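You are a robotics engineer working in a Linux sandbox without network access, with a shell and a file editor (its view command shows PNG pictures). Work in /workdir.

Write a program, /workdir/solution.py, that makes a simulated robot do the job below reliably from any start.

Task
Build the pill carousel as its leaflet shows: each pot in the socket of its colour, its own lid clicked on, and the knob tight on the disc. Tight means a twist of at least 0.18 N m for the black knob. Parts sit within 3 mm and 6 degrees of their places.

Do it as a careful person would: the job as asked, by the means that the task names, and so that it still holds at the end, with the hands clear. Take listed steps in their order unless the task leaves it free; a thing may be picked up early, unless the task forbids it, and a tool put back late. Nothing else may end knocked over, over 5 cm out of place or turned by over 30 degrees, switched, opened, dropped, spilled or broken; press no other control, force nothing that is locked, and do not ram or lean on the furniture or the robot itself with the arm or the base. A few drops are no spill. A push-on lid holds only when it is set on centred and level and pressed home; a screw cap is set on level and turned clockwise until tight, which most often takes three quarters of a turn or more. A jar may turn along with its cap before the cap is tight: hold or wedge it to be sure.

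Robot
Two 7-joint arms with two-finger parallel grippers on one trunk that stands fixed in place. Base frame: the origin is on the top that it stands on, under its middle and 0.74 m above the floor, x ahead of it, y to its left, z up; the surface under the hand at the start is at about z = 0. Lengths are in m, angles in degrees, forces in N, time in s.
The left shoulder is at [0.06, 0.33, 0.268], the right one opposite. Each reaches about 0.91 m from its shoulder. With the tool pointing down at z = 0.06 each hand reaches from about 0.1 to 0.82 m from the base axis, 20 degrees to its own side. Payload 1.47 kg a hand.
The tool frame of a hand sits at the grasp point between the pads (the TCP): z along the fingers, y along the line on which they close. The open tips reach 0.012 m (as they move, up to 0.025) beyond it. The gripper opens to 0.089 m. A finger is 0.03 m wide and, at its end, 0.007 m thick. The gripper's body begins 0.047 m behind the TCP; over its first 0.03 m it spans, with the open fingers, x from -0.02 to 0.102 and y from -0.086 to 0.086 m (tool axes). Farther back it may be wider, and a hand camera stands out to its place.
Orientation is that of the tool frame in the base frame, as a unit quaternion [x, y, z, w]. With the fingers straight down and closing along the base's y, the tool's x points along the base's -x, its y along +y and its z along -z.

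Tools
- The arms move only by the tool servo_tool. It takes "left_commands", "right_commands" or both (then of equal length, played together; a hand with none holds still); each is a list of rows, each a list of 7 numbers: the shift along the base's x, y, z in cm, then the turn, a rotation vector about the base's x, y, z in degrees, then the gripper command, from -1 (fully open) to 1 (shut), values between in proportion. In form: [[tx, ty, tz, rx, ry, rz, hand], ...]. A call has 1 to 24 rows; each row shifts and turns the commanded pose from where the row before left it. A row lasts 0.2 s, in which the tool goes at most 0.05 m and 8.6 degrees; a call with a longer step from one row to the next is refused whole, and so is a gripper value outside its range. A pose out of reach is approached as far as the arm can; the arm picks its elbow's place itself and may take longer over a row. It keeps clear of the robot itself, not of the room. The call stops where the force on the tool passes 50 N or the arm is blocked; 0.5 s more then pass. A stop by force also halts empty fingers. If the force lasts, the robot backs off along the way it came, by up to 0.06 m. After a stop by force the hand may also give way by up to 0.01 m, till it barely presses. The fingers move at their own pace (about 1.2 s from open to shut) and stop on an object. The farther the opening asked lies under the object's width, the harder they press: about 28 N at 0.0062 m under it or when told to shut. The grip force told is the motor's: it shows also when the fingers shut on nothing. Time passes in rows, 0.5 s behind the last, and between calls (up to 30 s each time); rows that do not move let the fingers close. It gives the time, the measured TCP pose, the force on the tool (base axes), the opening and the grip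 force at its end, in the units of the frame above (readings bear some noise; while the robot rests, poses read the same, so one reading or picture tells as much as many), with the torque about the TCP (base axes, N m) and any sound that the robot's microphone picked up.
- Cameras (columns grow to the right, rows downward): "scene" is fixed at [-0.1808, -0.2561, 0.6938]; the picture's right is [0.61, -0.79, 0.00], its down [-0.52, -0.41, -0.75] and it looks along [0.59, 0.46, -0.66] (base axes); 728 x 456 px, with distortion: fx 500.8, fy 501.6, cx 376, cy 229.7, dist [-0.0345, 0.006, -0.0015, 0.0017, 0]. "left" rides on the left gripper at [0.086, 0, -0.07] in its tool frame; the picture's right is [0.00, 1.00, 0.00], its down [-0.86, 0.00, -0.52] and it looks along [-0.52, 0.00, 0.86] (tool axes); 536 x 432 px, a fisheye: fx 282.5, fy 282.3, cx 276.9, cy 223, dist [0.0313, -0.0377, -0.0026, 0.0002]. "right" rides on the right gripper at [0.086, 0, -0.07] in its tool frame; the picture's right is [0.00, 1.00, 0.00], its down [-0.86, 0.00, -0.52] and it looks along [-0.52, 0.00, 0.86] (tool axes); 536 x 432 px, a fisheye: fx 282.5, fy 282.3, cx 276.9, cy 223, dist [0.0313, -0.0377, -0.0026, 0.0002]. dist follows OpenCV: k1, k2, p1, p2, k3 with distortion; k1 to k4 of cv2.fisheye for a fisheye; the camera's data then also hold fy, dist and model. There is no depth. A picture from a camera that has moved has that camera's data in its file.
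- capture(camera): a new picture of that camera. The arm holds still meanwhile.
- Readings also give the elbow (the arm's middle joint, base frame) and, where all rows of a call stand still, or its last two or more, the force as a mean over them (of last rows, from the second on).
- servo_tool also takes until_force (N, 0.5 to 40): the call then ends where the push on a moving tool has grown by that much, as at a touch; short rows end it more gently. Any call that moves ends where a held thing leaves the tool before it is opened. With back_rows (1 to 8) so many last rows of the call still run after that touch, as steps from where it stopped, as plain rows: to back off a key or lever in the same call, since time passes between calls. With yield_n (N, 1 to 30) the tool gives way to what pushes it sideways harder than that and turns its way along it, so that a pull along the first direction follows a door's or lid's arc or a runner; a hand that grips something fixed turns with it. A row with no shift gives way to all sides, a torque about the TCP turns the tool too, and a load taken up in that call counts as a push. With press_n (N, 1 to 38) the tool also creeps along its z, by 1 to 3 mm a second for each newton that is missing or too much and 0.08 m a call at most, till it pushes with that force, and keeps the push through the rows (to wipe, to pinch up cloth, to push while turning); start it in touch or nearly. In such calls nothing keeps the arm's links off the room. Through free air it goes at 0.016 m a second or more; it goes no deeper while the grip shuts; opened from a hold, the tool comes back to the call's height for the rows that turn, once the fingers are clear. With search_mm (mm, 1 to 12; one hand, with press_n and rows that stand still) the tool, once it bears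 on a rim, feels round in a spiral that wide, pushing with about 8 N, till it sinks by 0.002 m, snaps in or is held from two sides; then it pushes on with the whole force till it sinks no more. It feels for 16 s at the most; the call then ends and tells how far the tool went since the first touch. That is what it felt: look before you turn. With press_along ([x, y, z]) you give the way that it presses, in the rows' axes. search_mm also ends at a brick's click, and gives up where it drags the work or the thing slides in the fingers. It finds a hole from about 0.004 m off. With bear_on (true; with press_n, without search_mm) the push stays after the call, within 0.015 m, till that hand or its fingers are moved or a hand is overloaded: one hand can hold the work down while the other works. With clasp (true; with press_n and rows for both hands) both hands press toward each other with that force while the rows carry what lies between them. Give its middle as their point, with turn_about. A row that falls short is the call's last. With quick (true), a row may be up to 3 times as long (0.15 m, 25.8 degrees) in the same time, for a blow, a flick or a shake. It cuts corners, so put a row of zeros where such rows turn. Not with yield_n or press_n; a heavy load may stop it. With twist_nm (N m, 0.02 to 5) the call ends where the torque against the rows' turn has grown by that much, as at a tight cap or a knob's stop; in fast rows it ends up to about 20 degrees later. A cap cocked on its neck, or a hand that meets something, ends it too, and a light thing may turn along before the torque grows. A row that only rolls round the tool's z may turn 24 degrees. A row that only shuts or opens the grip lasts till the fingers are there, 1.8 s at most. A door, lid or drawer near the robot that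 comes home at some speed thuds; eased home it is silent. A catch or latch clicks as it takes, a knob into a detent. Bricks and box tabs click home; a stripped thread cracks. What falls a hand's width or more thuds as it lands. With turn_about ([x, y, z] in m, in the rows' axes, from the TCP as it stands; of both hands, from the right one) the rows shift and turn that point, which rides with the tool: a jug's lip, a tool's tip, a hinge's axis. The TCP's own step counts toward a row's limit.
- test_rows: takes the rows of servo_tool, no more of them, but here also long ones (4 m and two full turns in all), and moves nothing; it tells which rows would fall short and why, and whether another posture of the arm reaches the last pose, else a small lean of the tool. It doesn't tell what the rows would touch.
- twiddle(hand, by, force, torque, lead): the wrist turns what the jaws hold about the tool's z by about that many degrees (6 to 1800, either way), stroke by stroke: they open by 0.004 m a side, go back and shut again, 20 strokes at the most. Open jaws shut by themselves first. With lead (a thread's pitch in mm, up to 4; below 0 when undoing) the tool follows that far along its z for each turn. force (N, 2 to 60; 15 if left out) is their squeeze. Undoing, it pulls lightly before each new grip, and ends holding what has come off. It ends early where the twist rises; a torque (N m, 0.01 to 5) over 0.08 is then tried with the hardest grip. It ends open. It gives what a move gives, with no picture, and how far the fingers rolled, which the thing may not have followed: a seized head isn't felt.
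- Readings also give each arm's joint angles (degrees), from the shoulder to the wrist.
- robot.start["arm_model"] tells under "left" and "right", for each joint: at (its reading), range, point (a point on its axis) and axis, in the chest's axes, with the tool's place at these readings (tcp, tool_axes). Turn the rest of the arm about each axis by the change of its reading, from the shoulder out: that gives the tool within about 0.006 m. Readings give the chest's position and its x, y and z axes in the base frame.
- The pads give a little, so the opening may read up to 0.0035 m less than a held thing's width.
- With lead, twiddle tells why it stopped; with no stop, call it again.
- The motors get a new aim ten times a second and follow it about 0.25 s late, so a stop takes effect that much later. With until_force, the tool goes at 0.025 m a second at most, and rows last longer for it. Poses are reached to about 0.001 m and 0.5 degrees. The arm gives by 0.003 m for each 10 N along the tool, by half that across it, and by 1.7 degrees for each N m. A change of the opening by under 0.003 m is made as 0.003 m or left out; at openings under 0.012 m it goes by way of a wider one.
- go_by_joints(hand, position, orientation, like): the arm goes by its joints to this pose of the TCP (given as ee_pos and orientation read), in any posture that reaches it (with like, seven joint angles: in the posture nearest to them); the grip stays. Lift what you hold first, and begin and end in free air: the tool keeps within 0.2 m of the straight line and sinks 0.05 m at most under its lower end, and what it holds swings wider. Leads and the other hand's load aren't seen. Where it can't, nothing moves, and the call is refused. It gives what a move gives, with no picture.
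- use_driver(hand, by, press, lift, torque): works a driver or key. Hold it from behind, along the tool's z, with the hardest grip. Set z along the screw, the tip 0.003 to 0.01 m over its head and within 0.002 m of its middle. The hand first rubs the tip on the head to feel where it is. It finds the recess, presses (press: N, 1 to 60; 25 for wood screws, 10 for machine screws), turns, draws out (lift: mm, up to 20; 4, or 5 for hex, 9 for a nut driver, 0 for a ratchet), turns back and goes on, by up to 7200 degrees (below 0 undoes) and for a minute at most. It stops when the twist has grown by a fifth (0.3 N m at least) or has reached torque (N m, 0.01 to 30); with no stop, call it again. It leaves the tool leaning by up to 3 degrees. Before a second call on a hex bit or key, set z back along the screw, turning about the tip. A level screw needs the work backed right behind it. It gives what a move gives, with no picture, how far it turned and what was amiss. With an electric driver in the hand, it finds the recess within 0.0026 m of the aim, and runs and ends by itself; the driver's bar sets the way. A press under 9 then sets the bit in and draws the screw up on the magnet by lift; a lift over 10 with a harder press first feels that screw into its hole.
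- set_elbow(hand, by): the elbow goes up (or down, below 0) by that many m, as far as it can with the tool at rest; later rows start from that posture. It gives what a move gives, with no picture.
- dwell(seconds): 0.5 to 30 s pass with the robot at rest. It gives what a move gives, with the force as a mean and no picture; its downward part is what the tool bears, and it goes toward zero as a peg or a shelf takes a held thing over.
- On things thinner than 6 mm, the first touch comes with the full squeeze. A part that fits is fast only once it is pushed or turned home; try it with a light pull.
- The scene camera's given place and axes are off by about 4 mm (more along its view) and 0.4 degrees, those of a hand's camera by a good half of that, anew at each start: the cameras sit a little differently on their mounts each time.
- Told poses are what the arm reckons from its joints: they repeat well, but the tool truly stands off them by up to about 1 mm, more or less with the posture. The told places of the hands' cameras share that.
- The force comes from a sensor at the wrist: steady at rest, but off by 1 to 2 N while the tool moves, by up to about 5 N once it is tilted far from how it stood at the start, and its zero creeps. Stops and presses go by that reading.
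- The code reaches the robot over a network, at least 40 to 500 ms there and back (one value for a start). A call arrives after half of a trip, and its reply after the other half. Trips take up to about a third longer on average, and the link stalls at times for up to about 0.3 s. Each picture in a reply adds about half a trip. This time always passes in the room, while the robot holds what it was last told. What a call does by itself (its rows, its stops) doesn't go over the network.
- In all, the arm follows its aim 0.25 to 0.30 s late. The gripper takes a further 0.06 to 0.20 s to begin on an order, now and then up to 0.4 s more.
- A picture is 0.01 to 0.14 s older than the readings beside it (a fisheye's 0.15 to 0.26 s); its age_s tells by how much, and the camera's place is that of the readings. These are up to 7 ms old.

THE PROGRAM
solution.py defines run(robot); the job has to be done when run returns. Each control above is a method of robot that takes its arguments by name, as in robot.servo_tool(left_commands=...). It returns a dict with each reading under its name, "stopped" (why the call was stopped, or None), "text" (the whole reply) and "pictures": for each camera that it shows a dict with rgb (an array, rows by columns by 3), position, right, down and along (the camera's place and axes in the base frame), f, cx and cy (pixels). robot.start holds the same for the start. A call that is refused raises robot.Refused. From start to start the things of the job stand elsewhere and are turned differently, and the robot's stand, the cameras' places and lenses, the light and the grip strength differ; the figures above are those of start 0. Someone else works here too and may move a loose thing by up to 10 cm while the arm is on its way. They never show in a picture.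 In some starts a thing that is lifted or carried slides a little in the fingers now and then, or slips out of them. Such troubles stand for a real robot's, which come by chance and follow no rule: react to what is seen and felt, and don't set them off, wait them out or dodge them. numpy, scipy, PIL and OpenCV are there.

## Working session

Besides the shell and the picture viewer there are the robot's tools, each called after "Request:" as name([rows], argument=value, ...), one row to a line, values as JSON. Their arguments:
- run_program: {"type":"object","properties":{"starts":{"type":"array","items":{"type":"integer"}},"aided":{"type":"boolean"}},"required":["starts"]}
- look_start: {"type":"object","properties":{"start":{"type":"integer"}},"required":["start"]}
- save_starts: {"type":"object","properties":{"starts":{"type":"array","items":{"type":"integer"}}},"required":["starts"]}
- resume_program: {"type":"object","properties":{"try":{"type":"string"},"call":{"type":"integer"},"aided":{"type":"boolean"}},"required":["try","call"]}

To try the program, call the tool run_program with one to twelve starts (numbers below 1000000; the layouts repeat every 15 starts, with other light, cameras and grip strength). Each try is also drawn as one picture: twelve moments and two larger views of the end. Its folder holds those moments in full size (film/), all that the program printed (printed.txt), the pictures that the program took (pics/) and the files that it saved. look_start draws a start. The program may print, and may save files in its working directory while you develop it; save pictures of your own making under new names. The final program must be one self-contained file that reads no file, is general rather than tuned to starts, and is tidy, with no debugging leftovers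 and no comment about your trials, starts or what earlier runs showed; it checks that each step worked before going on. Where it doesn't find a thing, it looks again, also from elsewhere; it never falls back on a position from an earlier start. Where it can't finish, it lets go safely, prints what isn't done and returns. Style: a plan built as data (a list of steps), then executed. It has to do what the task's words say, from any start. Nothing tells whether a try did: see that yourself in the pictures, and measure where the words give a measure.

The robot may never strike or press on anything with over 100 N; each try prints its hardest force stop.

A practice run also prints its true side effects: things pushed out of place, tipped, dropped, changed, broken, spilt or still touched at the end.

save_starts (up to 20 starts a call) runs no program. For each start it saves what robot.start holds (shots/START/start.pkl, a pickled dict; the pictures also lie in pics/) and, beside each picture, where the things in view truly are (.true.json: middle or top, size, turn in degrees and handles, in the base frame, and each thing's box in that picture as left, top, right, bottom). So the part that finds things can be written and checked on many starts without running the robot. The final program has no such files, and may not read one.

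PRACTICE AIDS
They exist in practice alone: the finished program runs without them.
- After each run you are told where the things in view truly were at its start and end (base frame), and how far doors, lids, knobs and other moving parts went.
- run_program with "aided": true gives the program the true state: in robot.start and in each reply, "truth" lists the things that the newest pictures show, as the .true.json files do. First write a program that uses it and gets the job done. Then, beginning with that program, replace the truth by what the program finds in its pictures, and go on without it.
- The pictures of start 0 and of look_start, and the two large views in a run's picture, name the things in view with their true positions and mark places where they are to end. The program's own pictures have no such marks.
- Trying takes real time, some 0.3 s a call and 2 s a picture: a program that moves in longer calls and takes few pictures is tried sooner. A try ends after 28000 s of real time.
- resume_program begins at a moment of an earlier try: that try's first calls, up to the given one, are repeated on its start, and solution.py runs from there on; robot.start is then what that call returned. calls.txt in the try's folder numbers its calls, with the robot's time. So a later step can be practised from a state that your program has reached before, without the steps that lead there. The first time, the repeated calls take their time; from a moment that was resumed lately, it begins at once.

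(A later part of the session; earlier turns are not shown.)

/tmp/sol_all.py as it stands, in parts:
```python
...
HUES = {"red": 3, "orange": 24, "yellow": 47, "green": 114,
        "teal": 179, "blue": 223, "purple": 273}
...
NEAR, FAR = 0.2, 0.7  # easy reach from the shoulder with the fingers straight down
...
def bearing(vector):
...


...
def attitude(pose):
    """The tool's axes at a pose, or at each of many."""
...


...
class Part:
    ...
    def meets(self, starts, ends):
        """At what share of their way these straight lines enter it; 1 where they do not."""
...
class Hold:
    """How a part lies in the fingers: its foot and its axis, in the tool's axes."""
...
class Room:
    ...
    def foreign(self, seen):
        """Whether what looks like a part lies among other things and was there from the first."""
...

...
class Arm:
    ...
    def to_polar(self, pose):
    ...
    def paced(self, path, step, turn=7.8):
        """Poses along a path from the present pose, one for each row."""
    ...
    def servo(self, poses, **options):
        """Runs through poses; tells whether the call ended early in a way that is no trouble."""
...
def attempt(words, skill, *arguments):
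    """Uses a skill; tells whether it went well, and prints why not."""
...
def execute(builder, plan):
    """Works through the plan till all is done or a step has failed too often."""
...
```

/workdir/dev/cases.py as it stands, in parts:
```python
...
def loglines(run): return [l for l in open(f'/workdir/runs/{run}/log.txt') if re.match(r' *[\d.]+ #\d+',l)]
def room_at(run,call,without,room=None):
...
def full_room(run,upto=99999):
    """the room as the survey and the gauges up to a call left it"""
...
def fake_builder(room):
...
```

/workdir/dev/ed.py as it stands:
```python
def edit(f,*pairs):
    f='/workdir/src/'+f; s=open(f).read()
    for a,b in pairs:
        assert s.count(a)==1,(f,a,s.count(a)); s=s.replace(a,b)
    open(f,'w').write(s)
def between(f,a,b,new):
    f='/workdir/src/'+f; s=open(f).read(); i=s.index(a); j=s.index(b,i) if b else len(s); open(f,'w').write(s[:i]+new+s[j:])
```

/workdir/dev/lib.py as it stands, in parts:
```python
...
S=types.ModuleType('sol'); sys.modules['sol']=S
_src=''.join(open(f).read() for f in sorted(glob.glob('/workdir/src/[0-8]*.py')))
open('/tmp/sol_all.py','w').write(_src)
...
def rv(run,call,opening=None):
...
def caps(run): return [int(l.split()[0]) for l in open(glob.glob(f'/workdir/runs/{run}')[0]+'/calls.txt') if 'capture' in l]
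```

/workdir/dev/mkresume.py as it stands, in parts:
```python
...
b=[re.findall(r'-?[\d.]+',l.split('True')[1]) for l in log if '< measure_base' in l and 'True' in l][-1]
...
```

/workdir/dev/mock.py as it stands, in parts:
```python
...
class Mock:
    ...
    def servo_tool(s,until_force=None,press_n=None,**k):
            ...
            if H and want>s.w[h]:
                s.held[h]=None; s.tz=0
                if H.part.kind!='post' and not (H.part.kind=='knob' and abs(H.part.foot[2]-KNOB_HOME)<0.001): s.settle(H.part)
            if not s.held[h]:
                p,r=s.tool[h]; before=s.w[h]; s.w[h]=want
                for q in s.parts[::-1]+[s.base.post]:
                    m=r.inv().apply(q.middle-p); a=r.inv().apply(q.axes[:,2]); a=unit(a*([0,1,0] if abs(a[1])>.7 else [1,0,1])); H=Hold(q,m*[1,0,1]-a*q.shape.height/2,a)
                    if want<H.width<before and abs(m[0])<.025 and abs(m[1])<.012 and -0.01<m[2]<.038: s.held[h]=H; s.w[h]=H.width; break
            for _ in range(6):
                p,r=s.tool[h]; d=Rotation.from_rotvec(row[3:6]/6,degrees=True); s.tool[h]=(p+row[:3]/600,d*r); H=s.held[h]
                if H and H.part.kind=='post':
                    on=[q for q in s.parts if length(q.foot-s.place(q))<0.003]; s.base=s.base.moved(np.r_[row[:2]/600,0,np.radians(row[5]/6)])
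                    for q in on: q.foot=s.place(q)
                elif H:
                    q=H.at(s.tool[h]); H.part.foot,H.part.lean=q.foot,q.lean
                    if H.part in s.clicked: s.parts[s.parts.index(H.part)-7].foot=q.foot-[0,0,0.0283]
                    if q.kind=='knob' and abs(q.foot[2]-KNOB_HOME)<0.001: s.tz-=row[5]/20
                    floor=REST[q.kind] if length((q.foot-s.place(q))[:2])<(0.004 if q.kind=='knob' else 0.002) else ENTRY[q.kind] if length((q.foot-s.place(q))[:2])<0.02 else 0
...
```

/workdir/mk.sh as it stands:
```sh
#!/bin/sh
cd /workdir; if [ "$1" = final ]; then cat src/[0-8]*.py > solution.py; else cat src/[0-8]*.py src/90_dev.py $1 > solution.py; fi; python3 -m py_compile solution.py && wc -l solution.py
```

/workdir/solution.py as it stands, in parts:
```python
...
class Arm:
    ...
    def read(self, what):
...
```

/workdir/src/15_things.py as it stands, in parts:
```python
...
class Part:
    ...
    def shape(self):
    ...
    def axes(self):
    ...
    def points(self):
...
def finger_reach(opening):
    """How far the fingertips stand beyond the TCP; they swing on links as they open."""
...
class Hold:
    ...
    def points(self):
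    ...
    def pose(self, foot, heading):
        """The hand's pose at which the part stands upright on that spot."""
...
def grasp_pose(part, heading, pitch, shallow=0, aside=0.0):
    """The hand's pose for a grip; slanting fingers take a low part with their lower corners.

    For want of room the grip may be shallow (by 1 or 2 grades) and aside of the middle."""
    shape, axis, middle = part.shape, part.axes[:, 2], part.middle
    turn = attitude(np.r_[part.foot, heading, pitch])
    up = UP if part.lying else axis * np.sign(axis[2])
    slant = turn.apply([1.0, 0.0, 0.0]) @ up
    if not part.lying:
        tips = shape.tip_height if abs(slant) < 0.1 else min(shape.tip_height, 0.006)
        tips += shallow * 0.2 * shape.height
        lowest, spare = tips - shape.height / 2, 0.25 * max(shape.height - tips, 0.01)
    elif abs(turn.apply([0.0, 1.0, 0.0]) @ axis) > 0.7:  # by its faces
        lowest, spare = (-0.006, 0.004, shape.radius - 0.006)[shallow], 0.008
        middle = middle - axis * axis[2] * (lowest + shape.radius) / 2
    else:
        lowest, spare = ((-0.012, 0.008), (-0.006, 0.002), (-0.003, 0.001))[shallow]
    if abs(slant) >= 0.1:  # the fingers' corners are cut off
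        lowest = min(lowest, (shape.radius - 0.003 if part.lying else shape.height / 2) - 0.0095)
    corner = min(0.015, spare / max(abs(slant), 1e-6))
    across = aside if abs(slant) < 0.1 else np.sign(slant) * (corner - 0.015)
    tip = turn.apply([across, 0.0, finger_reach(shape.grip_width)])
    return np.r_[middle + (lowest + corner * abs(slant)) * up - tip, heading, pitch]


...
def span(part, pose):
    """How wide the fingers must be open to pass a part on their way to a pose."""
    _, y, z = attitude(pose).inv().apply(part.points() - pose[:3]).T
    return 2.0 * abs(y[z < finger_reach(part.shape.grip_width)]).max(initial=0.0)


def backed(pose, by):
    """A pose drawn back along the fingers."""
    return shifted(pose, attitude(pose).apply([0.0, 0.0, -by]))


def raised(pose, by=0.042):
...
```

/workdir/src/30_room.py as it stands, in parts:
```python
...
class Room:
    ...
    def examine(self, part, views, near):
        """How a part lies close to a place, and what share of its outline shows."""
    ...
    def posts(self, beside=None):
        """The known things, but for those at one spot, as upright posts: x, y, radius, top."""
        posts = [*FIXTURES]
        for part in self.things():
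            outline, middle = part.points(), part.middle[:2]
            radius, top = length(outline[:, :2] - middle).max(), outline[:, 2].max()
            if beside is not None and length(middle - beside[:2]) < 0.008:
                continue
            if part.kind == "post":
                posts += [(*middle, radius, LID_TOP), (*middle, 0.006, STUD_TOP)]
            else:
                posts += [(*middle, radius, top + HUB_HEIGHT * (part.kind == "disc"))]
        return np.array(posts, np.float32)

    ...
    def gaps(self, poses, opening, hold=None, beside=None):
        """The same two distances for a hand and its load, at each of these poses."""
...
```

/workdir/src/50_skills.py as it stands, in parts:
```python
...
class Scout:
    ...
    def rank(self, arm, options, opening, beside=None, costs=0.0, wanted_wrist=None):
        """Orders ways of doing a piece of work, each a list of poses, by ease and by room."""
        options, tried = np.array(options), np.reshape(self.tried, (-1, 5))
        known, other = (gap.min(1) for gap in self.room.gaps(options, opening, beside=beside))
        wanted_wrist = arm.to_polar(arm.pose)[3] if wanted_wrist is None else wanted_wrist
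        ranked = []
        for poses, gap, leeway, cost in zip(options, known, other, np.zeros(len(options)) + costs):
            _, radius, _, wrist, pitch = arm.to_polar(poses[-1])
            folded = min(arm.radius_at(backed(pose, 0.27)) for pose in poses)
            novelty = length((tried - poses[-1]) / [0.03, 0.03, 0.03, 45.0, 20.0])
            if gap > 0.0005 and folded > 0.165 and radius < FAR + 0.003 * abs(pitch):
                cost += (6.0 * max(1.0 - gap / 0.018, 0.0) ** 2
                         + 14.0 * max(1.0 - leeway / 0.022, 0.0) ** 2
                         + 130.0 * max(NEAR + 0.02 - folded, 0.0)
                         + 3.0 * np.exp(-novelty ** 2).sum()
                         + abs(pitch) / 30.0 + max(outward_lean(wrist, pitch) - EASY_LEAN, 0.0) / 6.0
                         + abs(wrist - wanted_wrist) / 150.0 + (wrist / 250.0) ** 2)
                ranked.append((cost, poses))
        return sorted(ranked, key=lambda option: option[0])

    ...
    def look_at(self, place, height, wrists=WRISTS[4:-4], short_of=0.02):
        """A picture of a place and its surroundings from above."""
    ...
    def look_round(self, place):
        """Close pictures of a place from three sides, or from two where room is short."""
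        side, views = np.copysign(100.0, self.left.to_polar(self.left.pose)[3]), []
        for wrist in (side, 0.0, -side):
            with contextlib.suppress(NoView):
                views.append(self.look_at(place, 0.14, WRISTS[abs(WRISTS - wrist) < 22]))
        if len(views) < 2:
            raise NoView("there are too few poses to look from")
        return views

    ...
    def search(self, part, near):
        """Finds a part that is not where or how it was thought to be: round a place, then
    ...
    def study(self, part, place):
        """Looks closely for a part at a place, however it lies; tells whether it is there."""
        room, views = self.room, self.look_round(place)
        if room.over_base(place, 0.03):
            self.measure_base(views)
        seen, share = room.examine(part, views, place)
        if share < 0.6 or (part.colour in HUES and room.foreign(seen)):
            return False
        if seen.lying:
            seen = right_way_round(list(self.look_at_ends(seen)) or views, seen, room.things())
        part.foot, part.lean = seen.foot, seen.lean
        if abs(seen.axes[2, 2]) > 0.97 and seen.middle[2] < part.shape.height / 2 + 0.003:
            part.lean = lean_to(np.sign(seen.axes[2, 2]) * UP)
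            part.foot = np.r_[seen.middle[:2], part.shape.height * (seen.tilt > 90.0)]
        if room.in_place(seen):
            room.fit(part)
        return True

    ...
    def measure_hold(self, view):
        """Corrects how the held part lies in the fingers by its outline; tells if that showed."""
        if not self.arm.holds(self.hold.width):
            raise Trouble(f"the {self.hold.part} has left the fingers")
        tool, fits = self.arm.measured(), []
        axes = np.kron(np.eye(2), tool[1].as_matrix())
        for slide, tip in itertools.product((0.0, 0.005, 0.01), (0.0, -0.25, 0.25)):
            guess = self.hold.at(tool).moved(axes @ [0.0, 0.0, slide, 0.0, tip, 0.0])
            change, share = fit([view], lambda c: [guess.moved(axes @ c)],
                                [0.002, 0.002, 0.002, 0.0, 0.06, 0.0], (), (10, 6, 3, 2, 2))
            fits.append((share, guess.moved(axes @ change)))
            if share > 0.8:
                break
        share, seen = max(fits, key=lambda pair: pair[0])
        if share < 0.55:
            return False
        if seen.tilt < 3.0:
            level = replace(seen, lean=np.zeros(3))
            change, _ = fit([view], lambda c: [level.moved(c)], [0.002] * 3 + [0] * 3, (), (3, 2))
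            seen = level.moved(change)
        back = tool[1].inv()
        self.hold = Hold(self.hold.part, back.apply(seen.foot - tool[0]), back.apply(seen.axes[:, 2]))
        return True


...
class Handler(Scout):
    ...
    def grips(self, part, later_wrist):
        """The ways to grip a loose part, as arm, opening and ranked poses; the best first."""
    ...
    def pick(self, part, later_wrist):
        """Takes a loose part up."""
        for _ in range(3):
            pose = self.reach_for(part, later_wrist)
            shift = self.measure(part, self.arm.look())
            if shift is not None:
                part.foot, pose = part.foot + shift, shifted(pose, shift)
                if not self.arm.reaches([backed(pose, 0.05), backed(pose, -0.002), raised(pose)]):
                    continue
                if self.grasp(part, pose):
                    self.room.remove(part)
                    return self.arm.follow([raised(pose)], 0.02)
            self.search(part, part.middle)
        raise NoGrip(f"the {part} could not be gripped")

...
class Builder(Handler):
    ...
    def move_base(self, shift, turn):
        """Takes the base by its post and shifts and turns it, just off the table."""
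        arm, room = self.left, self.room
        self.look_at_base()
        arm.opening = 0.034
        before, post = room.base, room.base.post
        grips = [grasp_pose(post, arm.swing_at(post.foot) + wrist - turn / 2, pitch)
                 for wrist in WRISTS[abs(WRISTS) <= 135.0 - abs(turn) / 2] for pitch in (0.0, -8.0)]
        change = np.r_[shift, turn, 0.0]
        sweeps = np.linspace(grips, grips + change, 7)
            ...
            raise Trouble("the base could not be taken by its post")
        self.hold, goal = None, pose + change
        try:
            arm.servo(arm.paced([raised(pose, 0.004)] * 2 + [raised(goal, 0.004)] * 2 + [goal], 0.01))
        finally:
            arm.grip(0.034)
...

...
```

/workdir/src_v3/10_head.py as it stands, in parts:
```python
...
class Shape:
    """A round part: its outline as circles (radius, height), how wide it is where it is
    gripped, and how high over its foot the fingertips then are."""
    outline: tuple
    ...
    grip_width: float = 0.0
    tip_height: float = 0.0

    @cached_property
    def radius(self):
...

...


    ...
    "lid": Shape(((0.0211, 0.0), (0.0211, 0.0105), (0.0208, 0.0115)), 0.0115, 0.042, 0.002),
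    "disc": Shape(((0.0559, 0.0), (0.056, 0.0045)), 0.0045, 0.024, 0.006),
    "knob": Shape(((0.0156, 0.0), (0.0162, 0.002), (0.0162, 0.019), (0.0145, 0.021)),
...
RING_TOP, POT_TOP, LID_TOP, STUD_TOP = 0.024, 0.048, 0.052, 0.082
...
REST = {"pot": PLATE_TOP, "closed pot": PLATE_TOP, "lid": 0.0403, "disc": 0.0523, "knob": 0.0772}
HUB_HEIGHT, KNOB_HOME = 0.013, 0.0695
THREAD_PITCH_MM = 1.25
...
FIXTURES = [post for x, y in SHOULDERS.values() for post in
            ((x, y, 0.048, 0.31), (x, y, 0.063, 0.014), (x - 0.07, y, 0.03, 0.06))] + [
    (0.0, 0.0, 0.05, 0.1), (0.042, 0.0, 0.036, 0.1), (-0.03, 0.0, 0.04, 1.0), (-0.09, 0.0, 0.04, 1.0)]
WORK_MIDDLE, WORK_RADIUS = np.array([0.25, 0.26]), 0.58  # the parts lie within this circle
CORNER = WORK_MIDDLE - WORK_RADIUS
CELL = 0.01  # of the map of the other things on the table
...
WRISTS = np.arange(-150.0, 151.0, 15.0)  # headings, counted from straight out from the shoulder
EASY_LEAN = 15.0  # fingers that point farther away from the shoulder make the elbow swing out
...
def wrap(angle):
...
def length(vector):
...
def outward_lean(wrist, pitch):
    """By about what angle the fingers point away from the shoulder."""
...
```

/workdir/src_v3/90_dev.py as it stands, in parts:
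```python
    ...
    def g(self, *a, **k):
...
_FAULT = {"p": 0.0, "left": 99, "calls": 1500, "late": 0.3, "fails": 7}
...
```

View /workdir/v/a.png

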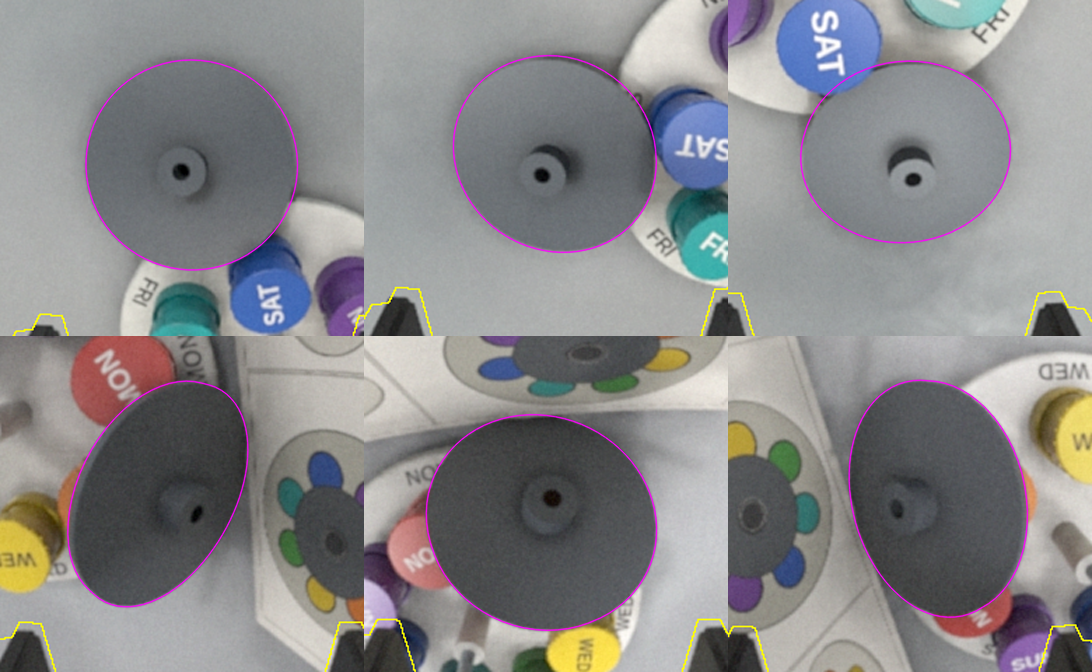

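```bash
cd /workdir/dev; cat > a_tmp.py <<'EOF'
from ed import *
edit('10_head.py',
('''    """A round part: its outline as circles (radius, height), how wide it is where it is
    gripped, and how high over its foot the fingertips then are."""''',
'''    """A round part: its outline as circles (radius, height), how wide it is where it is
    gripped, how high over its foot the fingertips then are, and the height of a hub on top."""'''),
('''    tip_height: float = 0.0
''','''    tip_height: float = 0.0
    hub: float = 0.0
'''),
('0.0045, 0.024, 0.006),','0.0045, 0.024, 0.006, 0.013),'),
('HUB_HEIGHT, KNOB_HOME = 0.013, 0.0695','KNOB_HOME = 0.0695  # height of its foot when it is screwed down'))
edit('30_room.py',('top + HUB_HEIGHT * (part.kind == "disc")','top + part.shape.hub'))
edit('15_things.py',('''        lowest = min(lowest, (shape.radius - 0.003 if part.lying else shape.height / 2) - 0.0095)
''','''        top = shape.radius - 0.003 if part.lying else shape.height / 2 + shape.hub
        lowest = min(lowest, top - 0.0095)
'''))
edit('50_skills.py',
('[raised(pose, 0.004)] * 2 + [raised(goal, 0.004)] * 2 + [goal], 0.01))','[raised(end, 0.007) for end in (pose, pose, goal, goal)] + [goal], 0.01))'),
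('''        for _ in range(3):
            if abs(wrap(self.base_turn)) < 8.0:''','''        for _ in range(6):
            if abs(wrap(self.base_turn)) < 8.0:'''))
EOF
python3 a_tmp.py; cat > a_tmp.py <<'EOF'
from cases import *
run,call='027_start77',741
L=loglines(run); l=[l for l in L if f'#{call} ' in l and '< study' in l][0]; place=np.array([float(x) for x in l.split(',[')[1].split(']')[0].split()])
cs=[c for c in caps(run) if c<=call][-3:]; V=[rv(run,c) for c in cs]
room,part,t=room_at(run,call,'grey disc',full_room(run,800)); seen,share=room.examine(part,V,place); part.foot,part.lean=seen.foot,seen.lean
B=fake_builder(room)
for arm,op,ranked in B.grips(part,None):
    print(arm.name,op,len(ranked))
    for c,p in ranked[:6]: print('  %.1f'%c,arm.to_polar(p[-1]),[round(float(g.min()),3) for g in room.gaps(p,op,beside=part.middle)])
EOF
python3 a_tmp.py; grep -B1 "< study grey disc" ../runs/027_start74/log.txt | grep -c fit; for r in ../runs/02[2467]*; do python3 - $r <<'EOF'
import sys,re
best=0; out=[]
for l in open(sys.argv[1]+'/log.txt'):
    if 'capture' in l or 'measure_base' in l: best=0
    m=re.search(r'fit \[(.*)\] ([\d.]+)',l)
    if m and len(m[1].split())==6 and float(m[1].split()[3])!=0: best=max(best,float(m[2]))
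    if '< study grey' in l:
        p=[float(x) for x in l.split(',[')[1].split(']')[0].split()]; t=eval(l.split('TRUE')[1])[0]
        out.append(('%.2f'%best)+('*' if ((p[0]-t[0])**2+(p[1]-t[1])**2)**.5<0.06 else ''))
print(sys.argv[1][-11:],' '.join(out))
EOF
done
```

```text
right 0.03 16
  225.7 [ 63.1533   0.705    0.0676 111.0738  45.    ] [0.007, -0.062]
  231.9 [ 63.1482   0.7051   0.0653 111.079   49.    ] [0.006, -0.063]
  232.1 [ 63.0969   0.7053   0.0659 111.1303  49.    ] [0.007, -0.063]
  234.7 [ 63.1996   0.7048   0.0647 111.0276  49.    ] [0.005, -0.064]
  238.4 [ 62.9511   0.706    0.0609 111.2761  49.    ] [0.005, -0.064]
  238.4 [ 62.8999   0.7063   0.0615 111.3273  49.    ] [0.005, -0.065]
right 0.034 6
  227.5 [ 63.1482   0.7051   0.0653 111.079   49.    ] [0.007, -0.063]
  230.2 [ 63.1996   0.7048   0.0647 111.0276  49.    ] [0.006, -0.064]
  234.3 [ 62.9511   0.706    0.0609 111.2761  49.    ] [0.005, -0.064]
  234.3 [ 62.8999   0.7063   0.0615 111.3273  49.    ] [0.005, -0.065]
  250.5 [ 62.7035   0.7072   0.0572 111.5237  49.    ] [0.008, -0.068]
  252.7 [ 62.6524   0.7075   0.0578 111.5747  49.    ] [0.008, -0.068]
right 0.046 1
  228.8 [ 62.9511   0.706    0.0609 111.2761  49.    ] [0.009, -0.064]
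52
022_start31 
022_start33 
022_start38 0.23* 0.12 0.27 0.20* 0.17* 0.10 0.30 0.10 0.23 0.14 0.14 0.16 0.16* 0.13 0.38 0.16 0.21 0.20 0.24 0.13 0.23 0.32* 0.07 0.10 0.13* 0.16* 0.12 0.07 0.11 0.18 0.13 0.19 0.11 0.24 0.19* 0.13 0.22* 0.09 0.12 0.14 0.09 0.38 0.10 0.15 0.12
022_start43 
024_start31 
024_start33 
024_start38 0.66* 0.14 0.21* 0.26* 0.14 0.18* 0.13 0.13 0.21 0.29 0.26 0.10 0.25* 0.24 0.27 0.10 0.19 0.13 0.21 0.15 0.15 0.13 0.15 0.22 0.29 0.09 0.17* 0.22* 0.20 0.13 0.11 0.17 0.15 0.12
024_start43 
026_start59 0.95* 0.78*
026_start60 
026_start62 
026_start65 0.84* 0.85*
026_start71 0.78* 0.79*
026_start72 0.97* 0.86*
027_start74 0.91* 0.56* 0.29 0.50 0.17 0.32 0.31 0.24 0.17 0.45* 0.59 0.34 0.23 0.21 0.35 0.38 0.30 0.22 0.33 0.14 0.57 0.36 0.35* 0.47* 0.26 0.26 0.22 0.21 0.31 0.41* 0.30 0.24 0.22 0.25 0.36* 0.09 0.59* 0.32 0.28 0.25 0.29 0.33 0.24 0.21 0.19 0.15 0.40 0.53* 0.28 0.31 0.30 0.31
027_start75 0.99* 0.80*
027_start77 0.79* 0.91*
027_start78 0.93* 0.93*
027_start80 0.76* 0.89*
027_start83 0.95* 0.80*
```

```bash
cd /workdir/dev; cat > a_tmp2.py <<'EOF'
from ed import *
between('15_things.py','    _, y, z = attitude(pose).inv()','def backed','''    x, y, z = attitude(pose).inv().apply(part.points() - pose[:3]).T
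    passed = (z < finger_reach(part.shape.grip_width)) & ((abs(x) < 0.015) | (part.kind != "disc"))
    return 2.0 * abs(y[passed]).max(initial=0.0)


''')
edit('50_skills.py',('''            if gap > 0.0005 and folded > 0.165 and radius < FAR + 0.003 * abs(pitch):
''','''            if (gap > 0.0005 and leeway > -0.05 and folded > 0.165
                    and radius < FAR + 0.003 * abs(pitch)):
'''))
EOF
python3 a_tmp2.py; python3 a_tmp.py; cat > a_tmp2.py <<'EOF'
from cases import *
run='027_start74'; S_=[l for l in loglines(run) if '< study grey' in l]
for i in (3,9,10,20,23,29,47):
    l=S_[i]; call=int(l.split()[1][1:]); place=np.array([float(x) for x in l.split(',[')[1].split(']')[0].split()])
    V=[rv(run,c) for c in [c for c in caps(run) if c<=call][-3:]]; room,part,t=room_at(run,call,'grey disc'); seen,share=room.examine(part,V,place); print(call,round(share,2),seen.middle,round(seen.tilt),round(bearing(seen.axes[:,2])))
EOF
python3 a_tmp2.py
```

```text
left 0.046 4
  32.1 [-5.5438  0.3105  0.0736 -0.229  15.    ] [0.012, -0.007]
  56.2 [-5.5485  0.3169  0.0713 -0.2243  0.    ] [0.014, -0.02]
  121.3 [ -5.552    0.322    0.0677  -0.2208 -15.    ] [0.014, -0.041]
  154.1 [ -5.5536   0.3242   0.0643  -0.2193 -30.    ] [0.012, -0.049]
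left 0.034 7
  36.9 [-5.5438  0.3105  0.0736 -0.229  15.    ] [0.01, -0.007]
  37.1 [-5.5443  0.3111  0.0742 -0.2285 15.    ] [0.011, -0.007]
  60.5 [-5.549   0.3176  0.0719 -0.2239  0.    ] [0.012, -0.02]
  60.6 [-5.5485  0.3169  0.0713 -0.2243  0.    ] [0.012, -0.02]
  124.8 [ -5.5525   0.3226   0.0683  -0.2204 -15.    ] [0.012, -0.041]
  125.9 [ -5.552    0.322    0.0677  -0.2208 -15.    ] [0.011, -0.041]
right 0.046 9
  37.6 [ 64.4219   0.6993   0.0741 -70.1947  30.    ] [0.009, -0.003]
  38.7 [ 63.873    0.7017   0.0736 -69.6458  15.    ] [0.012, -0.007]
  44.2 [ 63.873    0.7017   0.0736 110.3542 -15.    ] [0.012, -0.007]
  44.3 [ 62.9969   0.7058   0.0677 111.2303  15.    ] [0.014, -0.01]
  46.0 [ 64.1618   0.7004   0.0741 110.0654 -23.    ] [0.011, -0.005]
  46.1 [ 64.4219   0.6993   0.0741 109.8053 -30.    ] [0.003, -0.003]
left 0.03 10
  41.0 [-5.5438  0.3105  0.0736 -0.229  15.    ] [0.01, -0.007]
  41.2 [-5.5443  0.3111  0.0742 -0.2285 15.    ] [0.01, -0.007]
  41.2 [-5.5448  0.3118  0.0748 -0.228  15.    ] [0.011, -0.007]
  64.5 [-5.5495  0.3183  0.0725 -0.2234  0.    ] [0.012, -0.02]
  64.6 [-5.549   0.3176  0.0719 -0.2239  0.    ] [0.012, -0.02]
  64.7 [-5.5485  0.3169  0.0713 -0.2243  0.    ] [0.011, -0.02]
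right 0.034 17
  42.5 [ 64.3697   0.6995   0.0747 -70.1425  30.    ] [0.009, -0.004]
  43.5 [ 63.873    0.7017   0.0736 -69.6458  15.    ] [0.01, -0.007]
  43.6 [ 64.4219   0.6993   0.0741 -70.1947  30.    ] [0.008, -0.004]
  43.6 [ 63.8212   0.7019   0.0742 -69.594   15.    ] [0.011, -0.007]
  47.2 [ 62.9969   0.7058   0.0677 111.2303  15.    ] [0.011, -0.009]
  48.2 [ 62.9457   0.706    0.0683 111.2815  15.    ] [0.012, -0.01]
right 0.03 25
  45.8 [ 64.3175   0.6997   0.0753 -70.0904  30.    ] [0.009, -0.004]
  46.9 [ 64.3697   0.6995   0.0747 -70.1425  30.    ] [0.008, -0.004]
  47.6 [ 63.873    0.7017   0.0736 -69.6458  15.    ] [0.01, -0.007]
  47.7 [ 63.8212   0.7019   0.0742 -69.594   15.    ] [0.01, -0.007]
  47.8 [ 63.7693   0.7022   0.0748 -69.5422  15.    ] [0.011, -0.007]
  48.0 [ 64.4219   0.6993   0.0741 -70.1947  30.    ] [0.008, -0.005]
702 0.49 [0.3267 0.3532 0.0167] 12 135
885 0.44 [0.331  0.3599 0.0214] 5 101
894 0.6 [0.333  0.3574 0.0154] 11 93
1110 0.57 [0.3331 0.3576 0.0172] 13 96
1162 0.47 [0.3311 0.3591 0.0188] 7 55
1273 0.41 [0.3301 0.3594 0.0186] 9 66
1606 0.53 [0.3285 0.3578 0.014 ] 11 114
```

```bash
cd /workdir/dev; cat > a_tmp2.py <<'EOF'
from ed import *
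edit('50_skills.py',('''        if share < 0.6 or (part.colour in HUES and room.foreign(seen)):
''','''        enough = 0.5 if part.kind == "disc" else 0.6  # in a glare it is as grey as the table
        if share < enough or (part.colour in HUES and room.foreign(seen)):
'''))
EOF
python3 a_tmp2.py; cat mkresume.py; sed -n '665,669p' ../runs/027_start74/calls.txt | cut -c1-120;  sed -n '724,728p' ../runs/027_start77/calls.txt | cut -c1-120
```

```text
"""mkresume.py RUN CALL [extra python file]: dev build that rebuilds the builder's state from an aided run."""
from lib import *
import base64,zlib,os,re
run,call=sys.argv[1],int(sys.argv[2]); d=f'/workdir/runs/{run}'
B,V=survey_room(run); room=B.room; cs=caps(run); gauged=[]
log=[l for l in open(d+'/log.txt') if re.match(r' *[\d.]+ #\d+',l) and int(l.split()[1][1:])<=call]
for l in log:
    if '< gauge' in l and 'True' in l:
        v=[rv(run,c) for c in [c for c in cs if c<=int(l.split()[1][1:])][-3:]]; room.chart(v[:1],skyline(v))
m=[j for j in map(json.loads,open(d+'/views.jsonl')) if j['call']<=call][-1]
b=[re.findall(r'-?[\d.]+',l.split('True')[1]) for l in log if '< measure_base' in l and 'True' in l][-1]
fitted=[]; cur=None
for l in log:
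    if '> seat' in l:
        cur=l.split('> seat ')[1].split('@')[0]
    if '< aim' in l and cur not in fitted: fitted.append(cur)
feet={}
for p in room.parts.values():
    t=m['truth'].get({"pot": f"{p.colour} pill pot", "lid": f"{p.colour} pot lid", "disc": "grey locking disc"}.get(p.kind))
    feet[str(p)]=[*t[0][:2],0.] if t else None if p.foot is None else p.foot.tolist()
print(fitted)
src=f'''
import base64, zlib
def _restore(robot):
    b = Builder(robot); room = b.room; b.arm = b.left; b.left.mount = np.array({m['mount']})
    b.left.opening = b.left.read("gripper_width") - 0.008 * b.left.gripping
    room.free = np.frombuffer(zlib.decompress(base64.b64decode({base64.b64encode(zlib.compress(room.free.tobytes()))!r})), bool).reshape({room.free.shape})
    room.table = np.float32({room.table.tolist()})
    room.set_base(Base(np.array([{b[0]}, {b[1]}, 0.0]), {b[2]}))
    for p in room.parts.values():
        f = {feet}[str(p)]; p.foot = None if f is None else np.array(f)
        if str(p) in {fitted}: room.fit(p)
    room.chart([])
    plan = make_plan(b); stage = min(s.stage for s in plan if s.part and s.part not in room.fitted or s.stage == 9)
    for s in plan: s.done = s.stage < stage or (s.part in room.fitted and s.stage < 9)
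    return b, plan
def _run(robot):
    b, plan = _restore(robot)
    _script(b, plan)
def _script(b, plan):
    execute(b, plan); b.park(); print([s.words for s in plan if not s.done])
'''+(open(sys.argv[3]).read() if len(sys.argv)>3 else '')
open('/tmp/x_resume.py','w').write(src); os.system('cd /workdir && ./mk.sh /tmp/x_resume.py')
665 1022.0 s test_rows
666 1024.7 s servo_tool
667 1027.2 s servo_tool
668 1028.1 s servo_tool
669 1029.4 s servo_tool
724 1236.7 s test_rows
725 1239.8 s servo_tool
726 1241.5 s servo_tool
727 1242.6 s servo_tool
728 1244.0 s servo_tool
```

```bash
cd /workdir/dev; cat > /tmp/xs.py <<'EOF'
def _script(b, plan):
    attempt("recover", b.recover); d = b.room.parts["disc", "grey"]
    attempt("search", b.search, d, b.arm.pose[:3])
    plan = [s for s in plan if s.stage <= 7]
    execute(b, plan); print([s.words for s in plan if not s.done])
_FAULT.update(fails=2)
EOF
python3 mkresume.py 027_start77 726 /tmp/xs.py | tail -1
```

```text
['purple pot', 'red pot', 'yellow pot', 'teal pot', 'blue pot', 'green pot', 'orange pot', 'red lid', 'teal lid', 'blue lid', 'purple lid', 'yellow lid', 'green lid', 'orange lid']
```

Request:
resume_program(try="027_start77", call=726, aided=true)

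```text
start 77: the program ran to its end; ended at 1367 s after 76 calls; force stops 0; side effects: none; picture: runs/028_start77/film.png
truly, at the start (base frame, m): carousel base middle [0.232, 0.333, 0.041], turned -75.0 degrees; red pill pot middle [0.106, 0.495, 0.018], turned 8.0 degrees; orange pill pot middle [0.173, 0.509, 0.018], turned 103.0 degrees; yellow pill pot middle [0.297, 0.515, 0.018], turned -159.0 degrees; green pill pot middle [0.02, 0.416, 0.018], turned 125.0 degrees; teal pill pot middle [0.0, 0.57, 0.018], turned 74.0 degrees; blue pill pot middle [0.035, 0.206, 0.018], turned -164.0 degrees; purple pill pot middle [0.272, 0.583, 0.018], turned 50.0 degrees; grey locking disc middle [0.137, 0.607, 0.009], turned -176.0 degrees; red pot lid middle [0.406, 0.028, 0.006], turned 28.0 degrees; orange pot lid middle [0.15, 0.074, 0.006], turned 176.0 degrees; yellow pot lid middle [0.315, 0.054, 0.006], turned 172.0 degrees; green pot lid middle [0.162, 0.16, 0.006], turned -120.0 degrees; teal pot lid middle [0.426, 0.144, 0.006], turned -46.0 degrees; blue pot lid middle [0.352, 0.152, 0.006], turned -56.0 degrees; purple pot lid middle [0.146, -0.045, 0.006], turned 35.0 degrees
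truly, at the end (base frame, m): carousel base middle [0.272, 0.333, 0.041], turned -70.0 degrees; red pill pot middle [0.334, 0.355, 0.03], turned -73.0 degrees; green pill pot middle [0.226, 0.286, 0.03], turned -146.0 degrees; teal pill pot middle [0.206, 0.34, 0.03], turned 108.0 degrees; blue pill pot middle [0.237, 0.388, 0.03], turned 94.0 degrees; purple pill pot middle [0.294, 0.395, 0.03], turned 17.0 degrees; grey locking disc middle [0.272, 0.333, 0.061], turned 60.0 degrees; red pot lid middle [0.334, 0.355, 0.045], turned 127.0 degrees; orange pot lid middle [0.328, 0.298, 0.045], turned -90.0 degrees; yellow pot lid middle [0.28, 0.267, 0.045], turned -173.0 degrees; green pot lid middle [0.226, 0.286, 0.045], turned -117.0 degrees; teal pot lid middle [0.206, 0.34, 0.045], turned 23.0 degrees; blue pot lid middle [0.237, 0.388, 0.045], turned 57.0 degrees; purple pot lid middle [0.294, 0.395, 0.045], turned -163.0 degrees; black knob middle [-0.027, 0.639, 0.011], turned 90.0 degrees; carousel leaflet middle [0.467, 0.434, 0.133], turned -76.0 degrees
[]
sim 1367 s, real 87 s, cpu 8, calls 76
```

```bash
cd /workdir; ./mk.sh final; awk 'length>100{print FILENAME":"FNR": "length": "$0}' src/[0-8]*.py; python3 - <<'EOF'
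import re,ast
s=open('/workdir/solution.py').read(); t=ast.parse(s)
names=set()
for n in ast.walk(t):
    if isinstance(n,(ast.FunctionDef,ast.ClassDef)): names.add(n.name)
    if isinstance(n,ast.Name) and isinstance(n.ctx,ast.Store): names.add(n.id)
    if isinstance(n,ast.Attribute) and isinstance(n.ctx,ast.Store): names.add(n.attr)
    if isinstance(n,ast.alias): names.add(n.asname or n.name)
print([n for n in names if len(re.findall(r'\b'+n+r'\b',s))<2])
for f in ast.walk(t):
    if isinstance(f,ast.FunctionDef):
        st={n.id for n in ast.walk(f) if isinstance(n,ast.Name) and isinstance(n.ctx,ast.Store)}|{a.arg for a in f.args.args}
        ld={n.id for n in ast.walk(f) if isinstance(n,ast.Name) and isinstance(n.ctx,ast.Load)}
        if st-ld-{'_','self'}: print(f.name,st-ld-{'_','self'})
EOF
python3 -m pyflakes solution.py 2>&1 | head; grep -n -B3 -A1 '^# ------' solution.py | cut -c1-60 | head -60
```

```text
1954 solution.py
src/10_head.py:68: 101: ENTRY = {"pot": RING_TOP, "closed pot": RING_TOP, "lid": POT_TOP, "disc": STUD_TOP, "knob": STUD_TOP}
src/10_head.py:78: 102:     (0.0, 0.0, 0.05, 0.1), (0.042, 0.0, 0.036, 0.1), (-0.03, 0.0, 0.04, 1.0), (-0.09, 0.0, 0.04, 1.0)]
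src/20_vision.py:234: 102:         ways = np.array([np.ones(len(window)), *(thing.meets(view.place, ground) for thing in known)])
src/30_room.py:172: 101:             post = cv2.circle(np.zeros_like(heights), (([x, y] - CORNER) / fine).round().astype(int),
src/30_room.py:220: 102:         way = ways[((rows * risk[:, 1:]).sum(1) + 100.0 * (blocked | (need > 0.335)).sum(1)).argmin()]
src/50_skills.py:74: 101:                          + abs(pitch) / 30.0 + max(outward_lean(wrist, pitch) - EASY_LEAN, 0.0) / 6.0
src/50_skills.py:85: 102:         costs = (0.02 * length(poses[:, :3] - arm.pose[:3]) + 0.1 * length(poses[:, :2] - WORK_MIDDLE)
src/50_skills.py:152: 101:                 yield self.look_at(part.middle, 0.14, WRISTS[abs(wrap(WRISTS - wrist)) < 32], -0.075)
src/50_skills.py:276: 102:         self.hold = Hold(self.hold.part, back.apply(seen.foot - tool[0]), back.apply(seen.axes[:, 2]))
src/50_skills.py:300: 103:             ranked = options and self.rank(arm, options, width + play, part.middle, costs, later_wrist)
src/50_skills.py:455: 105:             arm.servo(arm.paced([raised(end, 0.007) for end in (pose, pose, goal, goal)] + [goal], 0.01))
['run', '__str__']
python3.13: No module named pyflakes
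18-from scipy import ndimage, optimize
19-from scipy.spatial.transform import Rotation
20-
21:# -------------------------------------------------------
22-
--
142-
143-
144-
145:# ------------------------------------------------------
146-
--
408-    return shifted(pose, by * UP)
409-
410-
411:# ------------------------------------------------------
412-
--
770-                      for z in np.arange(0.0, TALLEST - 
771-
772-
773:# ------------------------------------------------------
774-
--
1015-                 - 0.04 * length(spots[:, :2] - near[:2
1016-        return [spots[i] for i in np.argsort(-worth)[:1
1017-
1018:# -----------------------------------------------------
1019-
--
1199-        self.trim()
1200-
1201-
1202:# -----------------------------------------------------
1203-
--
1476-        return True
1477-
1478-
1479:# -----------------------------------------------------
1480-
--
1618-            self.lift(0.05)
1619-
1620-
1621:# -----------------------------------------------------
1622-
--
1869-                    raise Trouble(f"the {part} is not i
1870-
1871-
1872:# -----------------------------------------------------
1873-
```

```bash
cd /workdir/dev; cat > a_tmp2.py <<'EOF'
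from ed import *
edit('10_head.py',
('''ENTRY = {"pot": RING_TOP, "closed pot": RING_TOP, "lid": POT_TOP, "disc": STUD_TOP, "knob": STUD_TOP}
''','''ENTRY = {"pot": RING_TOP, "closed pot": RING_TOP, "lid": POT_TOP,
         "disc": STUD_TOP, "knob": STUD_TOP}
'''),
('''(x - 0.07, y, 0.03, 0.06))] + [
    (0.0, 0.0, 0.05, 0.1), (0.042, 0.0, 0.036, 0.1), (-0.03, 0.0, 0.04, 1.0), (-0.09, 0.0, 0.04, 1.0)]
''','''(x - 0.07, y, 0.03, 0.06))]
FIXTURES += [(0.0, 0.0, 0.05, 0.1), (0.042, 0.0, 0.036, 0.1),
             (-0.03, 0.0, 0.04, 1.0), (-0.09, 0.0, 0.04, 1.0)]
'''))
edit('20_vision.py',('''        ways = np.array([np.ones(len(window)), *(thing.meets(view.place, ground) for thing in known)])
''','''        ways = np.array([np.ones(len(window))]
                        + [thing.meets(view.place, ground) for thing in known])
'''))
edit('30_room.py',('''            post = cv2.circle(np.zeros_like(heights), (([x, y] - CORNER) / fine).round().astype(int),
                              round((radius + margin) / fine), top, -1)
            heights = np.maximum(heights, post)
''','''            middle, size = (([x, y] - CORNER) / fine).round().astype(int), (radius + margin) / fine
            post = cv2.circle(np.zeros_like(heights), middle, round(size), top, -1)
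            heights = np.maximum(heights, post)
'''),
('''        way = ways[((rows * risk[:, 1:]).sum(1) + 100.0 * (blocked | (need > 0.335)).sum(1)).argmin()]
''','''        costs = (rows * risk[:, 1:]).sum(1) + 100.0 * (blocked | (need > 0.335)).sum(1)
        way = ways[costs.argmin()]
'''))
edit('50_skills.py',('''                         + 3.0 * np.exp(-novelty ** 2).sum()
                         + abs(pitch) / 30.0 + max(outward_lean(wrist, pitch) - EASY_LEAN, 0.0) / 6.0
''','''                         + 3.0 * np.exp(-novelty ** 2).sum() + abs(pitch) / 30.0
                         + max(outward_lean(wrist, pitch) - EASY_LEAN, 0.0) / 6.0
'''),
('''        costs = (0.02 * length(poses[:, :3] - arm.pose[:3]) + 0.1 * length(poses[:, :2] - WORK_MIDDLE)
''','''        costs = (0.02 * length(poses[:, :3] - arm.pose[:3])
                 + 0.1 * length(poses[:, :2] - WORK_MIDDLE)
'''),
('''            with contextlib.suppress(NoView):
                yield self.look_at(part.middle, 0.14, WRISTS[abs(wrap(WRISTS - wrist)) < 32], -0.075)
''','''            wrists = WRISTS[abs(wrap(WRISTS - wrist)) < 32]
            with contextlib.suppress(NoView):
                yield self.look_at(part.middle, 0.14, wrists, -0.075)
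'''),
('''        back = tool[1].inv()
        self.hold = Hold(self.hold.part, back.apply(seen.foot - tool[0]), back.apply(seen.axes[:, 2]))
''','''        foot, axis = tool[1].inv().apply([seen.foot - tool[0], seen.axes[:, 2]])
        self.hold = Hold(self.hold.part, foot, axis)
'''),
('''            ranked = options and self.rank(arm, options, width + play, part.middle, costs, later_wrist)
            choices += [(arm, width + play, ranked)] * bool(ranked)
''','''            if options:
                ranked = self.rank(arm, options, width + play, part.middle, costs, later_wrist)
                choices += [(arm, width + play, ranked)] * bool(ranked)
'''),
('''        self.hold, goal = None, pose + change
        try:
            arm.servo(arm.paced([raised(end, 0.007) for end in (pose, pose, goal, goal)] + [goal], 0.01))
''','''        self.hold, up = None, raised(pose, 0.007)
        try:
            arm.servo(arm.paced([up, up, up + change, up + change, pose + change], 0.01))
'''))
import glob,re
for f in sorted(glob.glob('/workdir/src/[0-8]*.py')):
    s=open(f).read().strip('\n')+'\n'
    open(f,'w').write(s if '10_' in f else '\n\n'+s)
EOF
python3 a_tmp2.py; cd ..; ./mk.sh; awk 'length>100' src/[0-8]*.py; cd dev;  (timeout 550 python3 mock.py 2 0.03 0.9 | tail -3 | cut -c1-400 &) ; timeout 550 python3 mock.py 6 0.03 0.9 | tail -3 | cut -c1-400; sleep 10
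```

```text
2065 solution.py
#1085 set knob on stud: SLIP; The carousel is built.
sim 1161 s, real 94 s, cpu 93, calls 1160
[('black knob', array([-0.   ,  0.   , -0.008]))]
#1157 set knob on stud: SLIP; The carousel is built.
sim 1232 s, real 102 s, cpu 102, calls 1231
[('black knob', array([ 0.   , -0.   , -0.008]))]
```

```bash
cd /workdir; ./mk.sh final; cp solution.py v/final_a.py
```

```text
1961 solution.py
```

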